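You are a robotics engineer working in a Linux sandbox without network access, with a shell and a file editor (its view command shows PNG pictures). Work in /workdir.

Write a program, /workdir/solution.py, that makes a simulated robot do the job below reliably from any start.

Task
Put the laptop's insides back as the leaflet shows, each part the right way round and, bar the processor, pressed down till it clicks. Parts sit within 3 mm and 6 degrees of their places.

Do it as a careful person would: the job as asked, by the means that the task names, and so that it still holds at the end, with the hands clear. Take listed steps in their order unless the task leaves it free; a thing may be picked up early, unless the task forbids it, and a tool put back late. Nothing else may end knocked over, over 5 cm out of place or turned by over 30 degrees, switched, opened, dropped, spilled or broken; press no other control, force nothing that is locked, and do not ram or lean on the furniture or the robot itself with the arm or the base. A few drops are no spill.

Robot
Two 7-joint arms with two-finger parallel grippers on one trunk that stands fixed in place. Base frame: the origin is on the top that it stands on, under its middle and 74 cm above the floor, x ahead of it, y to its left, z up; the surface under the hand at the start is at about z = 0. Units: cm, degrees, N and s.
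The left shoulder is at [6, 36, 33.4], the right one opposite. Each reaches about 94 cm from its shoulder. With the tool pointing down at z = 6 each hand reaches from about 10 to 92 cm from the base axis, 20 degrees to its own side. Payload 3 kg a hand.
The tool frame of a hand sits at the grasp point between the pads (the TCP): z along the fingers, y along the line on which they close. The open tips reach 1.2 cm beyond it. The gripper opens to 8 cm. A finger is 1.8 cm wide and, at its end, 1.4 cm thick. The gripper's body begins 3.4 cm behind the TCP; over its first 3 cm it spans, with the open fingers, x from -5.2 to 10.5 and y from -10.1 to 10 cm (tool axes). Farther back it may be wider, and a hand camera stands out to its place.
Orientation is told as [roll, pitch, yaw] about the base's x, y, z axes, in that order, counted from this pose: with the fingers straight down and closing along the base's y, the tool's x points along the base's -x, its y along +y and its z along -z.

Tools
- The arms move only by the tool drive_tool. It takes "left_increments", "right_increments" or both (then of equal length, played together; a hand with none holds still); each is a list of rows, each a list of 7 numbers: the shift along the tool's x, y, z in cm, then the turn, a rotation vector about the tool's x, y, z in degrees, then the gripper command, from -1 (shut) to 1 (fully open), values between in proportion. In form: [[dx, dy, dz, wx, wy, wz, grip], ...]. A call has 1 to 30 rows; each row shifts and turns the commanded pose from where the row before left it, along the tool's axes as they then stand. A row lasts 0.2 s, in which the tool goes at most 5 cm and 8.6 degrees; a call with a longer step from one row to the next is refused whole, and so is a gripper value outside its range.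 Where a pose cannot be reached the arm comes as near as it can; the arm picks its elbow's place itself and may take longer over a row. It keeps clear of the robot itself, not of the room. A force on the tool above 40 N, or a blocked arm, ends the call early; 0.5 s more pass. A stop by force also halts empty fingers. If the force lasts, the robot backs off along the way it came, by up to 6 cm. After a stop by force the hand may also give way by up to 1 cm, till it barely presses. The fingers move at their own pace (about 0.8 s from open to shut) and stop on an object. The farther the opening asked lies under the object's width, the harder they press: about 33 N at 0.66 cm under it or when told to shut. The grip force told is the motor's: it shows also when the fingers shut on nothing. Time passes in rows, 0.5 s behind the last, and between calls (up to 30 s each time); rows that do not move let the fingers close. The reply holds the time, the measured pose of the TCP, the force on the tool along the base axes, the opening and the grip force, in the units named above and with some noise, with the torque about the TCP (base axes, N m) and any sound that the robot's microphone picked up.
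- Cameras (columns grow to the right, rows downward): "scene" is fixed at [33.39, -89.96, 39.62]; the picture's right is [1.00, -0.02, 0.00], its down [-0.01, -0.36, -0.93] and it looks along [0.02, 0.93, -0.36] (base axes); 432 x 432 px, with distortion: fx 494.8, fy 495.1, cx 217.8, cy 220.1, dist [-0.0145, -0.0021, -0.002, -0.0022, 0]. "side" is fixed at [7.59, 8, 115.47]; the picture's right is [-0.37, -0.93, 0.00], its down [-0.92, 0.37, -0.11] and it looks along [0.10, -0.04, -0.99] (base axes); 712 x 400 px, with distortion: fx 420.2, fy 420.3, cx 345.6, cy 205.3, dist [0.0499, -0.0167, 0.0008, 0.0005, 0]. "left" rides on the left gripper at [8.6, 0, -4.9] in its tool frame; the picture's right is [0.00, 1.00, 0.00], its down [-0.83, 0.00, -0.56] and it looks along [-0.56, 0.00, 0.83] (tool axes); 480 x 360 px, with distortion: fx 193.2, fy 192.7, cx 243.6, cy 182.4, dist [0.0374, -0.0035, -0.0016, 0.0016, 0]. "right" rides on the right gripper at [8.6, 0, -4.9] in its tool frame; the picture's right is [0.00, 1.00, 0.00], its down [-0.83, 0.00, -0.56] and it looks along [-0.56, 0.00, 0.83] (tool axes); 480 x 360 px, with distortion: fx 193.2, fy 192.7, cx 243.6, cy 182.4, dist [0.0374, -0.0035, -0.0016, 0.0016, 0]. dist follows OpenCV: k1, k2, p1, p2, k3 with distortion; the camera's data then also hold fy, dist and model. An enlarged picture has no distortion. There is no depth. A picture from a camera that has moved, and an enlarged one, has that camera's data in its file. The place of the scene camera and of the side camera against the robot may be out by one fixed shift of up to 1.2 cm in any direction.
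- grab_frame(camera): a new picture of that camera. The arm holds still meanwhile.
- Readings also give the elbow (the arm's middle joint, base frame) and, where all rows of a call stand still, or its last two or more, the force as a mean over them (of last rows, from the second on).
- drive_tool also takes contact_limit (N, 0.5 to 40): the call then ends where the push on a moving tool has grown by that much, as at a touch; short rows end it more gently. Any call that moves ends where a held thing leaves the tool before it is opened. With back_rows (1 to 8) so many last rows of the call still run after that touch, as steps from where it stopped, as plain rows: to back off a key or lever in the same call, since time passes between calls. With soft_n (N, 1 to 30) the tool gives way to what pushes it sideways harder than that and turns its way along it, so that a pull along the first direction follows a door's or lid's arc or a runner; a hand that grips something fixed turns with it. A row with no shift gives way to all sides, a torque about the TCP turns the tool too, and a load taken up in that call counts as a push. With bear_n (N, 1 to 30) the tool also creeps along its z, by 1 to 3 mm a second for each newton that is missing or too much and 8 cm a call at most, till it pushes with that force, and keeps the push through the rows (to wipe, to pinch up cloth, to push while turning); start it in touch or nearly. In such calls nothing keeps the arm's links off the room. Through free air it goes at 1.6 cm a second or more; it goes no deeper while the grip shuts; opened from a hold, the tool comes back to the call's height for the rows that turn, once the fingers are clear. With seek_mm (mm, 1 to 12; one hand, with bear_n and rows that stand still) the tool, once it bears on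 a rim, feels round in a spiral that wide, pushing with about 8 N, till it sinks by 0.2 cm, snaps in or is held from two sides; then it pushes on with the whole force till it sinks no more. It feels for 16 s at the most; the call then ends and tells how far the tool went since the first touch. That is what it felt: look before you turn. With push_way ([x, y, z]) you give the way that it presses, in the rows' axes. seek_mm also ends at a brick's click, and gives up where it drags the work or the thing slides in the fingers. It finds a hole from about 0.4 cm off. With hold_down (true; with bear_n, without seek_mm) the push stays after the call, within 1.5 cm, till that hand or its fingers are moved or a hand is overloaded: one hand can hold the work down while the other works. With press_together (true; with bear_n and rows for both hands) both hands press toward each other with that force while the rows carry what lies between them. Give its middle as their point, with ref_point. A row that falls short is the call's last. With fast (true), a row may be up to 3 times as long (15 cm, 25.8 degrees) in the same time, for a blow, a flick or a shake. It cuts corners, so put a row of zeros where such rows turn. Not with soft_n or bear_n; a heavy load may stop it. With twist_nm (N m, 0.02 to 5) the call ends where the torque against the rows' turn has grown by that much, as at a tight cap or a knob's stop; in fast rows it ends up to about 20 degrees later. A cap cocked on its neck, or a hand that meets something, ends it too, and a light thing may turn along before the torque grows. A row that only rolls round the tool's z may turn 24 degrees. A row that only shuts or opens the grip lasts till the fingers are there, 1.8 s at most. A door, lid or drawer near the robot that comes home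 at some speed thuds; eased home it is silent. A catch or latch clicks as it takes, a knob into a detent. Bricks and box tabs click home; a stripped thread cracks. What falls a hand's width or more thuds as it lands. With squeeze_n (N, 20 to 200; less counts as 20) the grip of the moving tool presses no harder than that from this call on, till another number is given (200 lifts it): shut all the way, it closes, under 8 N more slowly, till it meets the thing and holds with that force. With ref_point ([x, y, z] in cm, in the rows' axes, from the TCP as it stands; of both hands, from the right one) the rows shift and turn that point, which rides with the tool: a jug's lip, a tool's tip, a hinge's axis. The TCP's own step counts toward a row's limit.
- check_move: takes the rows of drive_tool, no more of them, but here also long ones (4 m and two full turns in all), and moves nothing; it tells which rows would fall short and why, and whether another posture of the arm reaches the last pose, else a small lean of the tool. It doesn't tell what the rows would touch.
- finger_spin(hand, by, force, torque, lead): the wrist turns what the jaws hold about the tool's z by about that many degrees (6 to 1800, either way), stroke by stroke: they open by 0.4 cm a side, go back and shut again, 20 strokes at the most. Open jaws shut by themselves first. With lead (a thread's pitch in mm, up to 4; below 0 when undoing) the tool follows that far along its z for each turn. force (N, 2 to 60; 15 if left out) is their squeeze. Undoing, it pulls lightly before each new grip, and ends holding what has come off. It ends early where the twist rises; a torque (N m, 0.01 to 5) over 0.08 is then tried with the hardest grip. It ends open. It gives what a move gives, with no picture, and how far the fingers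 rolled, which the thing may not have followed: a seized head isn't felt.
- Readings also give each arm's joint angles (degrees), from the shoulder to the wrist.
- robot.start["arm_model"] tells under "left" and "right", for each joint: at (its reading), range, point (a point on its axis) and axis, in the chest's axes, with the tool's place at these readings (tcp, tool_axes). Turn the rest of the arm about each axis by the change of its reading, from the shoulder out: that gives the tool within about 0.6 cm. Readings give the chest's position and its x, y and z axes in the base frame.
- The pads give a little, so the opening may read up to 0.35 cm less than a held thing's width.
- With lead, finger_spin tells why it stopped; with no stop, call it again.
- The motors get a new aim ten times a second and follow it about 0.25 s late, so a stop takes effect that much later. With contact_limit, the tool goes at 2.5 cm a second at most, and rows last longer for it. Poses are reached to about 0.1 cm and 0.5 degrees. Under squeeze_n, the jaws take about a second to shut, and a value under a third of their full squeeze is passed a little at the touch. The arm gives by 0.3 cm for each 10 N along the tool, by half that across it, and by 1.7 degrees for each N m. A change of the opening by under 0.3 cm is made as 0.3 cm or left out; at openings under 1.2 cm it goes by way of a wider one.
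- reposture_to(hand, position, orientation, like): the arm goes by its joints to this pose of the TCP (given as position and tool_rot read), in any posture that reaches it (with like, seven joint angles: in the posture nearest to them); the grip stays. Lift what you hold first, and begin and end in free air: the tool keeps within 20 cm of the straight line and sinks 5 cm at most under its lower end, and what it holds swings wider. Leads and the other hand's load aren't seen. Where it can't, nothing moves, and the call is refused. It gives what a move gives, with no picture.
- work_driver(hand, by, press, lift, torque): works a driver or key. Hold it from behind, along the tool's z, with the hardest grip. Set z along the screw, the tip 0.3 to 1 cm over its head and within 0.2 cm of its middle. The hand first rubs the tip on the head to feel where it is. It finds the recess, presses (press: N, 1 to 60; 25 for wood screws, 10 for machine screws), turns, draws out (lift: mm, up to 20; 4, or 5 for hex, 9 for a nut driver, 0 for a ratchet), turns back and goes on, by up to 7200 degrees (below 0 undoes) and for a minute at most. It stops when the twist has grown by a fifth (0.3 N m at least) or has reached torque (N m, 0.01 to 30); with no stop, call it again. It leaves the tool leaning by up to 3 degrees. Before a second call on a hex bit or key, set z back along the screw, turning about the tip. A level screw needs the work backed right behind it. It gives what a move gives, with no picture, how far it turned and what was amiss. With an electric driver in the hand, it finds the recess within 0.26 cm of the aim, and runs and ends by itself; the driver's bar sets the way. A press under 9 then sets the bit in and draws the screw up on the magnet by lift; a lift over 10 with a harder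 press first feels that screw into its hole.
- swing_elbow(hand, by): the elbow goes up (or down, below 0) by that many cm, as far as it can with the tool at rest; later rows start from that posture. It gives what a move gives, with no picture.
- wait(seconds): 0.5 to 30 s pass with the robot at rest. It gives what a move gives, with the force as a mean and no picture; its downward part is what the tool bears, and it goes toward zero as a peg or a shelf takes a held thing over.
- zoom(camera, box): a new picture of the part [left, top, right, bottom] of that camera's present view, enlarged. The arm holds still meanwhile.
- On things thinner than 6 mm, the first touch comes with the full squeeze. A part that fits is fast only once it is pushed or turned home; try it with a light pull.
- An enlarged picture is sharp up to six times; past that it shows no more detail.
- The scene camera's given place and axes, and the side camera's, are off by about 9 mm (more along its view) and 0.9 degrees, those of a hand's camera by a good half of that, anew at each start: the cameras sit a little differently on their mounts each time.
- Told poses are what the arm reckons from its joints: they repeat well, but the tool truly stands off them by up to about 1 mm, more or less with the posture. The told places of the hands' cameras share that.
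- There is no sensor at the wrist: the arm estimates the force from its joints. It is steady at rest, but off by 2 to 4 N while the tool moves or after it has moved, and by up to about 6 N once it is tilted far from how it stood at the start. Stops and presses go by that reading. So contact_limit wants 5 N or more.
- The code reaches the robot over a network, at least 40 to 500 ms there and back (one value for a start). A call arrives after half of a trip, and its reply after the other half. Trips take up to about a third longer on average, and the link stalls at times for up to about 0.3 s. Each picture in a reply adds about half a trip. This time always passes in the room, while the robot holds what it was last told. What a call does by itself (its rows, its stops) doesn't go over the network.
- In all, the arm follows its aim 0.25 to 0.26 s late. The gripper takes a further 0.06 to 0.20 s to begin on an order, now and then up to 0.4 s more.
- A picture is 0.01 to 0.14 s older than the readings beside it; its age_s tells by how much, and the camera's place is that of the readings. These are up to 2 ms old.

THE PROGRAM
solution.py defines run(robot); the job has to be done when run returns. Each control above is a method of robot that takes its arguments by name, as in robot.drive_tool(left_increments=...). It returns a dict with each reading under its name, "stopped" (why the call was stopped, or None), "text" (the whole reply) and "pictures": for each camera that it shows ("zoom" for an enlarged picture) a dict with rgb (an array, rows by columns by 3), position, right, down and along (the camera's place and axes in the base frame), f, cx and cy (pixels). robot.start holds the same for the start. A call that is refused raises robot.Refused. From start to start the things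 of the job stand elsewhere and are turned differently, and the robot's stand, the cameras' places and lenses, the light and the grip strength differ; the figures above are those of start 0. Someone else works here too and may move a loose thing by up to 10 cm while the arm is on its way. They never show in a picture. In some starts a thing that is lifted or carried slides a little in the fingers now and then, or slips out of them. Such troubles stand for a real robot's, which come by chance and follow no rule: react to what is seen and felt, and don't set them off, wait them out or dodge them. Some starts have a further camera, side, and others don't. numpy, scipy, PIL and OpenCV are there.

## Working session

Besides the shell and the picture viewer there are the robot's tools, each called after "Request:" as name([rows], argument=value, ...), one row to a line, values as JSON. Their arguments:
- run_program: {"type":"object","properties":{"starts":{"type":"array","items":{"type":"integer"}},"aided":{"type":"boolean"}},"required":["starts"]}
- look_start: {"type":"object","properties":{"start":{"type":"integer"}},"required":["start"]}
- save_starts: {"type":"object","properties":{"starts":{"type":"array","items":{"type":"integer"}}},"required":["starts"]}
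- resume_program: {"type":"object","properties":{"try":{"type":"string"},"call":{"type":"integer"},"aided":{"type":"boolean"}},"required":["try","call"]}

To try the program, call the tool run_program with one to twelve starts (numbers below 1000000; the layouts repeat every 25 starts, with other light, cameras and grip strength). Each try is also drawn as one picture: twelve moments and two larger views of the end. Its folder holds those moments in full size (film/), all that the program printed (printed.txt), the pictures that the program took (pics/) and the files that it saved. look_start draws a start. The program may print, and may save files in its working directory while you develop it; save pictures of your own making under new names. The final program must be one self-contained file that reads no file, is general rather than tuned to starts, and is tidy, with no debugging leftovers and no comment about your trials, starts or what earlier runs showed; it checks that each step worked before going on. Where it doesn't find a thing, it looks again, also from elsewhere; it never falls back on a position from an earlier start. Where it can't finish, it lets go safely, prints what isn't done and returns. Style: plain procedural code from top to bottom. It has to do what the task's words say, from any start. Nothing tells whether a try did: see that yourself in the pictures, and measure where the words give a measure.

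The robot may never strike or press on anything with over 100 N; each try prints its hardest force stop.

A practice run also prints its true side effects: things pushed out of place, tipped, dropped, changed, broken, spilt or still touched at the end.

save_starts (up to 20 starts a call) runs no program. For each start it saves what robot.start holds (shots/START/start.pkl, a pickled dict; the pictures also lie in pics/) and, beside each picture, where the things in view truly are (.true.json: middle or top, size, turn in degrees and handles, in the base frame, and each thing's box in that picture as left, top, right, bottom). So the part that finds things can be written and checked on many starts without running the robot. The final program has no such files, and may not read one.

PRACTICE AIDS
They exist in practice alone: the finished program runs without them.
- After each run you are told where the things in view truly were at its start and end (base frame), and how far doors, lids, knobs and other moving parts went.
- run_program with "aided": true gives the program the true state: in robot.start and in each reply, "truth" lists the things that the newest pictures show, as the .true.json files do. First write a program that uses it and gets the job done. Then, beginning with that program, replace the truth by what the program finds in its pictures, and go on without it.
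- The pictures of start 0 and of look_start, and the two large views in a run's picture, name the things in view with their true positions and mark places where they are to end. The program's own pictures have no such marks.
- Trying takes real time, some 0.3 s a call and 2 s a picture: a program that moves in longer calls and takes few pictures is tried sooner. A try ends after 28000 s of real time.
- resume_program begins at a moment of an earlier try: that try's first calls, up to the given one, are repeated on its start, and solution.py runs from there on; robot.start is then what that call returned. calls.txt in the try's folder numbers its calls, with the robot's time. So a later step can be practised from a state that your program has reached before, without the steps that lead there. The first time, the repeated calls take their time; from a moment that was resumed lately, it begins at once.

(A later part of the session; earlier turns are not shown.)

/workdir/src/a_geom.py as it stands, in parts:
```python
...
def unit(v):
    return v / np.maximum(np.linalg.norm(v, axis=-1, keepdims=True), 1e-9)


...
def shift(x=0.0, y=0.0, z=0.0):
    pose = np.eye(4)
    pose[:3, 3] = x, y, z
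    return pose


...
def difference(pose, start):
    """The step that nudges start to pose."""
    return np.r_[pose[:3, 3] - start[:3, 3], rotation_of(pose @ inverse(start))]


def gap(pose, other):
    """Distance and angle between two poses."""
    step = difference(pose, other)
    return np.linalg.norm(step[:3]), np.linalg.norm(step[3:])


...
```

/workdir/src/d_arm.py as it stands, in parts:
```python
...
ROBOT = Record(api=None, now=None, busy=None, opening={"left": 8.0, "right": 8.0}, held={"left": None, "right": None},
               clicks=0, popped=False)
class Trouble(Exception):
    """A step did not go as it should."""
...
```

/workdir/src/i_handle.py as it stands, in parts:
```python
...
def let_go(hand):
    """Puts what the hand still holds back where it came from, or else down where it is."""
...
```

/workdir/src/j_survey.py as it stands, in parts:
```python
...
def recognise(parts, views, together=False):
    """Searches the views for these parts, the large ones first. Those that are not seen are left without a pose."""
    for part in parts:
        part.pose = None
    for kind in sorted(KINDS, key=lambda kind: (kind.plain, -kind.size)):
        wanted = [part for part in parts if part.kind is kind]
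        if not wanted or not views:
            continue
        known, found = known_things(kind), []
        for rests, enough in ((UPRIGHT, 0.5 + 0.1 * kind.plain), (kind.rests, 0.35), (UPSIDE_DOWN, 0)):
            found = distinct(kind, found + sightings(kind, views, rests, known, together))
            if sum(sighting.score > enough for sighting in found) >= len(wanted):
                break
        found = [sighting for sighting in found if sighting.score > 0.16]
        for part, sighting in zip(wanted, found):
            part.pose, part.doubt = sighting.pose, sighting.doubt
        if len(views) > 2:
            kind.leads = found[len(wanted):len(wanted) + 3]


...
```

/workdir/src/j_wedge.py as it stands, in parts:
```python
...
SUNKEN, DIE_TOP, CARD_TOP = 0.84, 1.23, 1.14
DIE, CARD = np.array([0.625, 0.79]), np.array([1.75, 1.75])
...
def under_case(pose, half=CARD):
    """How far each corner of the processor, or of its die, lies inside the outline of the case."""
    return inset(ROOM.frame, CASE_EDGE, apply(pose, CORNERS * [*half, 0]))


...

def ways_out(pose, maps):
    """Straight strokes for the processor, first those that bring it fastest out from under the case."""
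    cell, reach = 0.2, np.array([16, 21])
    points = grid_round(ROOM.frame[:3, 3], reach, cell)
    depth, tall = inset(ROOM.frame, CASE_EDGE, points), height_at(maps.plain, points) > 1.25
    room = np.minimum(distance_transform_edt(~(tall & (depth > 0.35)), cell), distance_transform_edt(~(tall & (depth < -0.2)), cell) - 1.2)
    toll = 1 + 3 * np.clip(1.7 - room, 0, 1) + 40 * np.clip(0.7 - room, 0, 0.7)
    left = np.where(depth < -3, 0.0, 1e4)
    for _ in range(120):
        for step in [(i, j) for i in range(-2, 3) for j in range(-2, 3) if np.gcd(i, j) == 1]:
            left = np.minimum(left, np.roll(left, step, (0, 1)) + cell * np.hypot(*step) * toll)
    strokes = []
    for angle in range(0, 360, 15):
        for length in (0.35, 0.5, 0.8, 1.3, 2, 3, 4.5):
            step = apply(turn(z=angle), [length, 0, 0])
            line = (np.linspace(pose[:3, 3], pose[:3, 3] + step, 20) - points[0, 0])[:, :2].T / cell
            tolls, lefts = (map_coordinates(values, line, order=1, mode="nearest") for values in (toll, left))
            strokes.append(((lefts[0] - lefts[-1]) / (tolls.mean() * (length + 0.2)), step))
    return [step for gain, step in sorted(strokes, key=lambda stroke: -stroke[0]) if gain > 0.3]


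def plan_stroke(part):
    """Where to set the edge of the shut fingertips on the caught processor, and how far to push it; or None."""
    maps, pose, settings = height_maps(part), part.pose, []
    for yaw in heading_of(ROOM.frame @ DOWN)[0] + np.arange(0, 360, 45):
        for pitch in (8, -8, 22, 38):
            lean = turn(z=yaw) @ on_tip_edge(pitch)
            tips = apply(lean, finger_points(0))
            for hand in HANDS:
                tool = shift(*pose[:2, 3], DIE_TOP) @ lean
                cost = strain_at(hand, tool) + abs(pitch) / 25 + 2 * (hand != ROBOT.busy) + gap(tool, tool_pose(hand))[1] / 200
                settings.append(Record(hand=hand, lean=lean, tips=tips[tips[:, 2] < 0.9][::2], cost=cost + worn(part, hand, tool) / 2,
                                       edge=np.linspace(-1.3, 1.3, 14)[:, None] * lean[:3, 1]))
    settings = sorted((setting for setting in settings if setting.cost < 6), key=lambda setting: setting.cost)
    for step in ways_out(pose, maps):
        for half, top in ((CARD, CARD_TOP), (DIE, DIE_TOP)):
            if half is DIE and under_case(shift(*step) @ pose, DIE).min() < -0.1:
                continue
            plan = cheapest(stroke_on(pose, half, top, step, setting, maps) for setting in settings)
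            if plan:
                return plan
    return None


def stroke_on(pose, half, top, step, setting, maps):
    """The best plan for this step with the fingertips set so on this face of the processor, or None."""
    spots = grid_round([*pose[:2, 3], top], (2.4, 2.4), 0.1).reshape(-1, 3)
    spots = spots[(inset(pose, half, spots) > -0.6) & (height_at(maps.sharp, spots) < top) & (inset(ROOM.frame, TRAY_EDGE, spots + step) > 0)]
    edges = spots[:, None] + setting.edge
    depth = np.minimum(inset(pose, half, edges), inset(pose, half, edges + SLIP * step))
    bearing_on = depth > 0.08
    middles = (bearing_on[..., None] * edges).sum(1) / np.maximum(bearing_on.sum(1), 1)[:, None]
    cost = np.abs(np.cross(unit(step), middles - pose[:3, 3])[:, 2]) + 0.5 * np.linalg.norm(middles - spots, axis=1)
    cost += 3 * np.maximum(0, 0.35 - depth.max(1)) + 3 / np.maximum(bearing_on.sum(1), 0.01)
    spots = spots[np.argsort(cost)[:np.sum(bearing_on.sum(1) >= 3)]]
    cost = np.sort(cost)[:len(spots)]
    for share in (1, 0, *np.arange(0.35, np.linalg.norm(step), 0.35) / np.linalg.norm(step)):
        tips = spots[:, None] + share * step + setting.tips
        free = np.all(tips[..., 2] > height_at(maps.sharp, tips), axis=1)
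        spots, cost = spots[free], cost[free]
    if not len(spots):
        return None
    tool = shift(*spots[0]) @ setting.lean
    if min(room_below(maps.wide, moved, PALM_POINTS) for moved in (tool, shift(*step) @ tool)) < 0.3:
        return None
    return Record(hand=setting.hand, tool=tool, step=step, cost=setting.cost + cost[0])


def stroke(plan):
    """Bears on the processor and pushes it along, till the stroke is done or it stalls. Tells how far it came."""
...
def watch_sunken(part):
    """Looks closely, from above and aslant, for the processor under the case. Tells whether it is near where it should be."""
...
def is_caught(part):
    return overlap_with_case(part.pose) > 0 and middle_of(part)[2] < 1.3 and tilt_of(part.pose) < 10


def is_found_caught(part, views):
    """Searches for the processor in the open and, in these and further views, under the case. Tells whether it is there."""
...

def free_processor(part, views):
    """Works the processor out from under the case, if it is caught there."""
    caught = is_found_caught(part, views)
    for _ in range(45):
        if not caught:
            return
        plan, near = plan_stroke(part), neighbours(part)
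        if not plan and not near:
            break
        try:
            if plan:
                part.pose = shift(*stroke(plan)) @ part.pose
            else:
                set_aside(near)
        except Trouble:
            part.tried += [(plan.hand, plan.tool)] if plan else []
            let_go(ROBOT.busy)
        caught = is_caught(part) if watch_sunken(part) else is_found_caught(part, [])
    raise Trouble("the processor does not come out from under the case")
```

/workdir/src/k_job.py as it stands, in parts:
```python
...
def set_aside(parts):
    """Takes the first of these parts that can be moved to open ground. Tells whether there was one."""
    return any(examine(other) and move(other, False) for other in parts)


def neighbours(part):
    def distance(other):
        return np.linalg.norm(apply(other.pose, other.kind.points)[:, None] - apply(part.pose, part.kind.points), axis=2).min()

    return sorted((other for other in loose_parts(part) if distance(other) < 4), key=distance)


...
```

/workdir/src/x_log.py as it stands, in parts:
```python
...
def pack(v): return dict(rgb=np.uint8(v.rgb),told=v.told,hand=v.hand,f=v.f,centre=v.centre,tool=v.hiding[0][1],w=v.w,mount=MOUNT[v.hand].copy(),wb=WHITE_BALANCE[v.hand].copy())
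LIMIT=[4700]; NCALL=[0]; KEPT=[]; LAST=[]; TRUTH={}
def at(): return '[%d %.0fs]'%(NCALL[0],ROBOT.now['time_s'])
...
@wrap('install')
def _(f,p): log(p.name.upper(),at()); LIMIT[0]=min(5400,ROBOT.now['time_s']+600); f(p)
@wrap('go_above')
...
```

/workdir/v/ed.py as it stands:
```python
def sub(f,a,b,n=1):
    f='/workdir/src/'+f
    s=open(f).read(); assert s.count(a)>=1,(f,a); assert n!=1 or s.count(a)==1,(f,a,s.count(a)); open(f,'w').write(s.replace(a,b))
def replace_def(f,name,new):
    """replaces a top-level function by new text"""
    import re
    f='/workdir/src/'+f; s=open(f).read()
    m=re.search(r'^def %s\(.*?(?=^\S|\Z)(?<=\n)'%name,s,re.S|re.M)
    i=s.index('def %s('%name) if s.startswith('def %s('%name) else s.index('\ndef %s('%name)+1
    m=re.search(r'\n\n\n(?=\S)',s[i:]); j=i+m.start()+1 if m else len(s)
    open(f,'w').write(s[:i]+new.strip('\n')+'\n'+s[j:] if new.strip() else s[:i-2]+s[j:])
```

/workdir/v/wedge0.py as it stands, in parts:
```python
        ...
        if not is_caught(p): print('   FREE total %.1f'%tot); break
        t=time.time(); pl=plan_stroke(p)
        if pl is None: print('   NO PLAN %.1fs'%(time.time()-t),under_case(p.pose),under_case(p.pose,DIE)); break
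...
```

```bash
cd /workdir && export OMP_NUM_THREADS=1 OPENBLAS_NUM_THREADS=1 && python3 - <<'E'
import sys; sys.path.insert(0,'v')
from ed import *
sub('j_wedge.py','''def ways_out(pose, maps):
    """Straight strokes for the processor, first those that bring it fastest out from under the case."""
''','''def ways_out(pose, maps, ducking):
    """Straight strokes that bring the processor out, the best first. Pressed on its card, it ducks under pads and walls."""
''')
sub('j_wedge.py','''    room = np.minimum(distance_transform_edt(~(tall & (depth > 0.35)), cell), distance_transform_edt(~(tall & (depth < -0.2)), cell) - 1.2)
''','''    room = distance_transform_edt(~(tall & (depth < -0.2)), cell) - 1.2
    if not ducking:
        room = np.minimum(room, distance_transform_edt(~(tall & (depth > 0.35)), cell))
''')
sub('j_wedge.py','''def plan_stroke(part):''','''def plan_stroke(part, stalled):''')
sub('j_wedge.py','''    for step in ways_out(pose, maps):
        for half, top in ((CARD, CARD_TOP), (DIE, DIE_TOP)):
            if half is DIE and under_case(shift(*step) @ pose, DIE).min() < -0.1:
                continue
''','''    for half, top in ((CARD, CARD_TOP), (DIE, DIE_TOP))[int(under_case(pose).min() > -0.3):]:
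        for step in ways_out(pose, maps, half is CARD):
            alike = [plan for plan in stalled if plan.top == top and gap(plan.pose, pose)[0] < 0.5 and unit(plan.step) @ unit(step) > 0.95]
            if len(alike) > 2 or half is DIE and under_case(shift(*step) @ pose, DIE).min() < -0.1:
                continue
''')
sub('j_wedge.py','''    return Record(hand=setting.hand, tool=tool, step=step, cost=setting.cost + cost[0])''','''    return Record(hand=setting.hand, tool=tool, step=step, pose=pose, top=top, cost=setting.cost + cost[0])''')
replace_def('j_wedge.py','free_processor','''def free_processor(part, views):
    """Works the processor out from under the case, if it is caught there."""
    caught, stalled = is_found_caught(part, views), []
    for _ in range(60):
        if not caught:
            return
        plan, near = plan_stroke(part, stalled), neighbours(part)
        if not plan and not near:
            break
        try:
            if plan:
                part.pose = shift(*stroke(plan)) @ part.pose
            else:
                set_aside(near)
        except Trouble:
            let_go(ROBOT.busy)
        caught = is_caught(part) if watch_sunken(part) else is_found_caught(part, [])
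        if plan and difference(part.pose, plan.pose)[:3] @ unit(plan.step) < 0.12:
            part.tried.append((plan.hand, plan.tool))
            stalled.append(plan)
    raise Trouble("the processor does not come out from under the case")
''')
sub('j_survey.py','found[len(wanted):len(wanted) + 3]','found[len(wanted):len(wanted) + 4]')
E
sed -i 's/pl=plan_stroke(p)/pl=plan_stroke(p,[])/' v/wedge0.py; (python3 v/wedge0.py 16 2 12 1 3 > /tmp/w1.txt &  python3 v/wedge0.py 5 8 9 15 19 20 > /tmp/w2.txt; wait); cat /tmp/w1.txt /tmp/w2.txt
```

```text
L 16 [ 36.4 -16. ] [14.8   5.2   0.84] []
    [14.8  5.2] step [0.77 0.21] tip [17.14  5.9   1.24] right yaw 90 pitch 8 cost 2.1  0.4s
    [15.42  5.37] step [0.77 0.21] tip [17.16  5.67  1.24] right yaw 90 pitch 8 cost 1.0  0.4s
    [16.04  5.53] step [0.69 0.4 ] tip [17.18  5.73  1.24] right yaw 90 pitch 8 cost 0.9  0.4s
    [16.59  5.85] step [0.69 0.4 ] tip [17.13  5.75  1.24] right yaw 90 pitch 8 cost 0.8  0.3s
    [17.14  6.17] step [0.69 0.4 ] tip [17.19  5.57  1.24] right yaw 90 pitch 8 cost 0.9  0.3s
    [17.7   6.49] step [0.69 0.4 ] tip [17.24  5.39  1.24] right yaw 90 pitch 8 cost 1.2  0.3s
   FREE total 4.8
L 2 [ 36.4 -16. ] [15.4   6.    0.84] ['flat battery', 'speaker']
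    [15.4  6. ] step [0.77 0.21] tip [17.14  6.3   1.24] right yaw 90 pitch 8 cost 1.3  0.4s
    [16.02  6.17] step [0.77 0.21] tip [17.16  6.27  1.24] right yaw 90 pitch 8 cost 0.8  0.4s
    [16.64  6.33] step [0.69 0.4 ] tip [17.18  6.23  1.24] right yaw 90 pitch 8 cost 0.8  0.4s
    [17.19  6.65] step [0.77 0.21] tip [17.13  6.45  1.24] right yaw 90 pitch 8 cost 0.7  0.3s
    [17.81  6.82] step [0.77 0.21] tip [17.15  6.42  1.24] right yaw 90 pitch 8 cost 0.8  0.2s
   FREE total 4.0
L 12 [36.4  4. ] [17.5  -6.5   0.84] ['memory stick']
    [17.5 -6.5] step [ 0.77 -0.21] tip [17.14 -5.9   1.24] right yaw 90 pitch 8 cost 1.9  0.4s
    [18.12 -6.67] step [0.77 0.21] tip [17.16 -7.07  1.24] right yaw 90 pitch 8 cost 1.8  0.3s
   FREE total 1.6
L 1 [36.4 -1. ] [1.5  1.5  0.84] []
    [1.5 1.5] step [-1.41  1.41] tip [1.7  2.04 1.33] right yaw 0 pitch -8 cost 0.9  0.5s
    [0.37 2.63] step [-2.25  3.9 ] tip [0.47 1.49 1.33] right yaw 0 pitch 8 cost 1.5  0.4s
    [-1.43  5.75] step [0.  4.5] tip [-1.43  4.51  1.33] right yaw 0 pitch 8 cost 1.4  0.3s
    [-1.43  9.35] step [0.  0.8] tip [-1.43  8.41  1.33] right yaw 0 pitch 8 cost 0.8  0.4s
    [-1.43  9.99] step [0.  0.5] tip [-1.43 12.13  1.24] right yaw 0 pitch -8 cost 0.9  1.0s
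    [-1.43 10.39] step [0.  0.5] tip [-1.43 12.13  1.24] right yaw 0 pitch -8 cost 0.5  1.1s
    [-1.43 10.79] step [0.  0.5] tip [-1.43 12.13  1.24] right yaw 0 pitch -8 cost 0.5  1.1s
    [-1.43 11.19] step [0.  0.5] tip [-1.43 12.13  1.24] right yaw 0 pitch -8 cost 0.6  0.9s
    [-1.43 11.59] step [0.  0.5] tip [-1.43 12.13  1.24] right yaw 0 pitch -8 cost 0.6  0.9s
    [-1.43 11.99] step [0.  0.5] tip [-1.43 12.13  1.24] right yaw 0 pitch -8 cost 0.6  0.7s
    [-1.43 12.39] step [0.  0.5] tip [-1.43 12.13  1.24] right yaw 0 pitch -8 cost 0.6  0.7s
   FREE total 15.3
L 3 [ 36.4 -16. ] [-5.5   5.1   0.84] []
    [-5.5  5.1] step [0.78 2.9 ] tip [-5.6   4.06  1.33] right yaw 0 pitch 8 cost 0.9  0.7s
    [-4.88  7.42] step [1.5 2.6] tip [-4.98  6.38  1.33] right yaw 0 pitch 8 cost 1.0  0.5s
    [-3.68  9.5 ] step [0.  0.8] tip [-3.68  8.65  1.33] right yaw 0 pitch 8 cost 0.7  3.9s
    [-3.68 10.14] step [0.  0.5] tip [-3.68 12.18  1.24] right yaw 0 pitch -8 cost 0.6  1.1s
    [-3.68 10.54] step [0.  0.5] tip [-3.68 12.18  1.24] right yaw 0 pitch -8 cost 0.6  1.1s
    [-3.68 10.94] step [0.  0.5] tip [-3.68 12.18  1.24] right yaw 0 pitch -8 cost 0.6  0.9s
    [-3.68 11.34] step [0.  0.5] tip [-3.68 12.18  1.24] right yaw 0 pitch -8 cost 0.5  0.8s
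    [-3.68 11.74] step [0.  0.5] tip [-3.68 12.18  1.24] right yaw 0 pitch -8 cost 0.5  0.7s
    [-3.68 12.14] step [0.  0.5] tip [-3.68 12.18  1.24] right yaw 0 pitch -8 cost 0.6  0.7s
    [-3.68 12.54] step [0.  0.5] tip [-3.68 12.18  1.24] right yaw 0 pitch -8 cost 0.6  0.5s
   FREE total 10.3
L 5 [36.4 -6. ] [13.4  -2.    0.84] []
    [13.4 -2. ] step [-0.57 -0.57] tip [13.3  -2.69  1.69] right yaw 0 pitch 38 cost 2.4  0.4s
    [12.95 -2.45] step [-1.93  0.52] tip [13.15 -3.14  1.69] right yaw 0 pitch 38 cost 2.1  0.4s
    [11.4  -2.04] step [-0.69  0.4 ] tip [11.6  -2.73  1.51] right yaw 0 pitch 22 cost 1.5  0.4s
    [10.85 -1.72] step [0. 3.] tip [10.16 -2.31  1.51] right yaw -45 pitch 22 cost 2.2  0.4s
    [10.85  0.68] step [-0.34  1.26] tip [10.26  0.19  1.51] right yaw -45 pitch 22 cost 1.4  0.5s
    [10.58  1.69] step [-2.6  1.5] tip [10.19  1.19  1.51] right yaw -45 pitch 22 cost 1.5  0.5s
    [8.5  2.89] step [-2.12  2.12] tip [8.07 2.36 1.33] right yaw -45 pitch 8 cost 1.1  0.6s
    [6.8  4.58] step [0.  4.5] tip [6.6  3.44 1.33] right yaw 0 pitch 8 cost 1.8  0.3s
    [6.8  8.18] step [0. 2.] tip [6.7  7.24 1.33] right yaw 0 pitch 8 cost 0.8  0.4s
    [6.8  9.78] step [0.  0.5] tip [ 6.2  12.13  1.24] right yaw 0 pitch -8 cost 1.9  1.1s
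    [ 6.8  10.18] step [0.  0.5] tip [ 6.8  12.13  1.24] right yaw 0 pitch -8 cost 0.6  1.0s
    [ 6.8  10.58] step [0.  0.5] tip [ 6.8  12.13  1.24] right yaw 0 pitch -8 cost 0.6  1.0s
    [ 6.8  10.98] step [0.  0.5] tip [ 6.8  12.13  1.24] right yaw 0 pitch -8 cost 0.6  0.9s
    [ 6.8  11.38] step [0.  0.5] tip [ 6.8  12.13  1.24] right yaw 0 pitch -8 cost 0.5  0.8s
    [ 6.8  11.78] step [0.  0.5] tip [ 6.8  12.13  1.24] right yaw 0 pitch -8 cost 0.5  0.9s
    [ 6.8  12.18] step [0.  0.5] tip [ 6.8  12.13  1.24] right yaw 0 pitch -8 cost 0.6  0.7s
    [ 6.8  12.58] step [0.  0.5] tip [ 6.8  12.13  1.24] right yaw 0 pitch -8 cost 0.6  0.7s
    [ 6.8  12.98] step [0.  0.5] tip [ 7.2  12.13  1.24] right yaw 0 pitch -8 cost 1.1  0.5s
   FREE total 24.9
L 8 [36.4 -1. ] [10.6  -1.9   0.84] []
    [10.6 -1.9] step [0.  0.8] tip [10.17 -2.33  1.33] right yaw -45 pitch 8 cost 1.2  0.5s
    [10.6  -1.26] step [0.34 1.26] tip [10.17 -2.09  1.33] right yaw -45 pitch 8 cost 0.9  0.4s
    [10.87 -0.26] step [0.  1.3] tip [10.23 -0.26  1.33] right yaw -90 pitch 8 cost 1.5  0.5s
    [10.87  0.78] step [-0.21  0.77] tip [10.43  0.58  1.33] right yaw -90 pitch 8 cost 1.2  0.5s
    [10.7  1.4] step [-0.92  0.92] tip [10.28  0.78  1.33] right yaw -45 pitch 8 cost 1.1  0.5s
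    [9.97 2.14] step [-1.13  0.65] tip [9.64 1.81 1.33] right yaw -45 pitch 8 cost 1.1  0.5s
    [9.07 2.66] step [-1.73  1.  ] tip [8.44 2.33 1.33] right yaw -45 pitch 8 cost 1.1  0.6s
    [7.68 3.46] step [-1.16  4.35] tip [7.36 2.43 1.33] right yaw -45 pitch 8 cost 1.2  0.5s
    [6.75 6.94] step [0. 3.] tip [6.22 6.01 1.33] right yaw -45 pitch 8 cost 0.8  0.5s
    [6.75 9.34] step [0.  0.8] tip [6.75 8.49 1.33] right yaw 0 pitch 8 cost 1.0  3.4s
    [6.75 9.98] step [0.  0.5] tip [ 6.55 12.12  1.24] right yaw 0 pitch -8 cost 0.9  1.1s
    [ 6.75 10.38] step [0.  0.5] tip [ 6.75 12.12  1.24] right yaw 0 pitch -8 cost 0.5  1.1s
    [ 6.75 10.78] step [0.  0.5] tip [ 6.75 12.12  1.24] right yaw 0 pitch -8 cost 0.6  1.1s
    [ 6.75 11.18] step [0.  0.5] tip [ 6.75 12.12  1.24] right yaw 0 pitch -8 cost 0.6  0.9s
    [ 6.75 11.58] step [0.  0.5] tip [ 6.75 12.12  1.24] right yaw 0 pitch -8 cost 0.6  0.9s
    [ 6.75 11.98] step [0.  0.5] tip [ 6.75 12.12  1.24] right yaw 0 pitch -8 cost 0.6  0.7s
    [ 6.75 12.38] step [0.  0.5] tip [ 6.75 12.12  1.24] right yaw 0 pitch -8 cost 0.6  0.7s
    [ 6.75 12.78] step [0.  0.5] tip [ 6.85 12.12  1.24] right yaw 0 pitch -8 cost 0.8  0.5s
    [ 6.75 13.18] step [0.  0.5] tip [ 7.15 12.12  1.24] right yaw 0 pitch -8 cost 1.3  0.4s
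   FREE total 21.6
L 9 [36.4  4. ] [-7.4   5.4   0.84] []
    [-7.4  5.4] step [-0.52  1.93] tip [-7.4   5.94  1.33] right yaw 0 pitch -8 cost 1.4  0.6s
    [-7.81  6.95] step [-1.    1.73] tip [-7.29  6.22  1.33] right yaw 45 pitch 8 cost 1.4  0.6s
    [-8.61  8.33] step [0.  1.3] tip [-8.49  7.61  1.33] right yaw 45 pitch 8 cost 1.5  0.5s
    [-8.61  9.37] step [0.  0.5] tip [-8.81 12.11  1.24] right yaw 0 pitch -8 cost 2.8  1.0s
    [-8.61  9.77] step [0.  0.5] tip [-8.71 12.11  1.24] right yaw 0 pitch -8 cost 1.4  1.0s
    [-8.61 10.17] step [0.  0.5] tip [-8.71 12.11  1.24] right yaw 0 pitch -8 cost 1.1  1.1s
    [-8.61 10.57] step [0.  0.5] tip [-8.61 12.11  1.24] right yaw 0 pitch -8 cost 1.0  1.1s
    [-8.61 10.97] step [0.  0.5] tip [-8.61 12.11  1.24] right yaw 0 pitch -8 cost 1.0  0.9s
    [-8.61 11.37] step [0.  0.5] tip [-8.61 12.11  1.24] right yaw 0 pitch -8 cost 1.0  0.9s
    [-8.61 11.77] step [0.  0.5] tip [-8.61 12.11  1.24] right yaw 0 pitch -8 cost 0.9  0.9s
    [-8.61 12.17] step [0.  0.5] tip [-8.61 12.11  1.24] right yaw 0 pitch -8 cost 1.0  0.7s
    [-8.61 12.57] step [0.  0.5] tip [-8.61 12.11  1.24] right yaw 0 pitch -8 cost 1.0  0.7s
    [-8.61 12.97] step [0.  0.5] tip [-8.51 12.11  1.24] right yaw 0 pitch -8 cost 1.2  0.5s
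    [-8.61 13.37] step [0.  0.5] tip [-8.31 12.11  1.24] right yaw 0 pitch -8 cost 2.1  0.3s
   FREE total 10.8
L 15 [36.4  4. ] [ 8.7  -1.9   0.84] []
    [ 8.7 -1.9] step [-0.77  0.21] tip [ 8.9  -2.64  1.33] right yaw 0 pitch 8 cost 0.9  0.5s
    [ 8.08 -1.73] step [-1.41  1.41] tip [ 8.18 -2.58  1.33] right yaw 0 pitch 8 cost 1.1  0.6s
    [ 6.95 -0.6 ] step [-1.16  4.35] tip [ 6.63 -0.48  1.33] right yaw 45 pitch -8 cost 1.6  0.4s
    [6.02 2.87] step [0.  4.5] tip [5.49 2.9  1.33] right yaw 45 pitch -8 cost 1.2  0.7s
    [6.02 6.47] step [0. 3.] tip [5.28 6.17 1.33] right yaw 90 pitch -8 cost 1.1  0.6s
    [6.02 8.87] step [0.  0.8] tip [5.28 8.37 1.33] right yaw 90 pitch -8 cost 0.9  2.9s
    [6.02 9.51] step [0.  0.5] tip [ 5.92 12.16  1.24] right yaw 0 pitch -8 cost 1.8  1.0s
    [6.02 9.91] step [0.  0.5] tip [ 6.02 12.16  1.24] right yaw 0 pitch -8 cost 0.7  1.0s
    [ 6.02 10.31] step [0.  0.5] tip [ 6.02 12.16  1.24] right yaw 0 pitch -8 cost 0.6  1.1s
    [ 6.02 10.71] step [0.  0.5] tip [ 6.02 12.16  1.24] right yaw 0 pitch -8 cost 0.6  1.0s
    [ 6.02 11.11] step [0.  0.5] tip [ 6.02 12.16  1.24] right yaw 0 pitch -8 cost 0.6  0.8s
    [ 6.02 11.51] step [0.  0.5] tip [ 6.02 12.16  1.24] right yaw 0 pitch -8 cost 0.6  0.8s
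    [ 6.02 11.91] step [0.  0.5] tip [ 6.02 12.16  1.24] right yaw 0 pitch -8 cost 0.6  0.7s
    [ 6.02 12.31] step [0.  0.5] tip [ 6.02 12.16  1.24] right yaw 0 pitch -8 cost 0.6  0.7s
    [ 6.02 12.71] step [0.  0.5] tip [ 6.02 12.16  1.24] right yaw 0 pitch -8 cost 0.6  0.5s
    [ 6.02 13.11] step [0.  0.5] tip [ 6.02 12.16  1.24] right yaw 0 pitch -8 cost 0.9  0.5s
   FREE total 20.6
L 19 [36.4  4. ] [4.9  3.9  0.84] []
    [4.9 3.9] step [0.  4.5] tip [5.   4.24 1.33] right yaw 0 pitch -8 cost 1.2  0.8s
    [4.9 7.5] step [0. 2.] tip [4.9  6.56 1.33] right yaw 0 pitch 8 cost 1.0  0.6s
    [4.9 9.1] step [0.  0.8] tip [4.9  8.26 1.33] right yaw 0 pitch 8 cost 0.9  3.2s
    [4.9  9.74] step [0.  0.5] tip [ 4.5  12.18  1.24] right yaw 0 pitch -8 cost 1.3  1.1s
    [ 4.9  10.14] step [0.  0.5] tip [ 4.8  12.18  1.24] right yaw 0 pitch -8 cost 0.7  1.1s
    [ 4.9  10.54] step [0.  0.5] tip [ 4.9  12.18  1.24] right yaw 0 pitch -8 cost 0.5  1.1s
    [ 4.9  10.94] step [0.  0.5] tip [ 4.9  12.18  1.24] right yaw 0 pitch -8 cost 0.6  0.9s
    [ 4.9  11.34] step [0.  0.5] tip [ 4.9  12.18  1.24] right yaw 0 pitch -8 cost 0.6  0.9s
    [ 4.9  11.74] step [0.  0.5] tip [ 4.9  12.18  1.24] right yaw 0 pitch -8 cost 0.6  0.9s
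    [ 4.9  12.14] step [0.  0.5] tip [ 4.9  12.18  1.24] right yaw 0 pitch -8 cost 0.6  0.7s
    [ 4.9  12.54] step [0.  0.5] tip [ 5.   12.18  1.24] right yaw 0 pitch -8 cost 0.6  0.7s
    [ 4.9  12.94] step [0.  0.5] tip [ 4.9  12.18  1.24] right yaw 0 pitch -8 cost 0.8  0.5s
    [ 4.9  13.34] step [0.  0.5] tip [ 5.2  12.18  1.24] right yaw 0 pitch -8 cost 1.5  0.3s
   FREE total 12.3
L 20 [ 36.4 -16. ] [ 1.   -2.3   0.84] []
    [ 1.  -2.3] step [-0.4   0.69] tip [ 1.   -3.04  1.33] right yaw 0 pitch 8 cost 1.4  0.5s
    [ 0.68 -1.75] step [-1.41  1.41] tip [ 0.68 -2.59  1.33] right yaw 0 pitch 8 cost 1.4  0.6s
    [-0.45 -0.61] step [0.  4.5] tip [-0.35 -1.86  1.33] right yaw 0 pitch 8 cost 1.3  0.7s
    [-0.45  2.99] step [-1.16  4.35] tip [-0.35  1.84  1.33] right yaw 0 pitch 8 cost 1.0  0.8s
    [-1.38  6.46] step [0. 3.] tip [-1.28  5.52  1.33] right yaw 0 pitch 8 cost 1.0  0.7s
    [-1.38  8.86] step [0.  1.3] tip [-1.38  7.92  1.33] right yaw 0 pitch 8 cost 0.9  0.5s
    [-1.38  9.9 ] step [0.  0.5] tip [-0.98 12.15  1.24] right yaw 0 pitch -8 cost 1.1  1.0s
    [-1.38 10.3 ] step [0.  0.5] tip [-1.38 12.15  1.24] right yaw 0 pitch -8 cost 0.5  1.0s
    [-1.38 10.7 ] step [0.  0.5] tip [-1.38 12.15  1.24] right yaw 0 pitch -8 cost 0.6  0.8s
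    [-1.38 11.1 ] step [0.  0.5] tip [-1.38 12.15  1.24] right yaw 0 pitch -8 cost 0.6  0.8s
    [-1.38 11.5 ] step [0.  0.5] tip [-1.38 12.15  1.24] right yaw 0 pitch -8 cost 0.6  0.8s
    [-1.38 11.9 ] step [0.  0.5] tip [-1.38 12.15  1.24] right yaw 0 pitch -8 cost 0.6  0.6s
    [-1.38 12.3 ] step [0.  0.5] tip [-1.38 12.15  1.24] right yaw 0 pitch -8 cost 0.6  0.6s
    [-1.38 12.7 ] step [0.  0.5] tip [-1.38 12.15  1.24] right yaw 0 pitch -8 cost 0.5  0.5s
   FREE total 20.1
```

```bash
cd /workdir && sed -i 's/^LIMIT=\[4700\]/LIMIT=[2900]/; s/min(5400,ROBOT/min(3700,ROBOT/' src/x_log.py && v/build log && cp -r src old/src_0610 && python3 -c "import ast;ast.parse(open('solution.py').read())"
```

```text
(no output)
```

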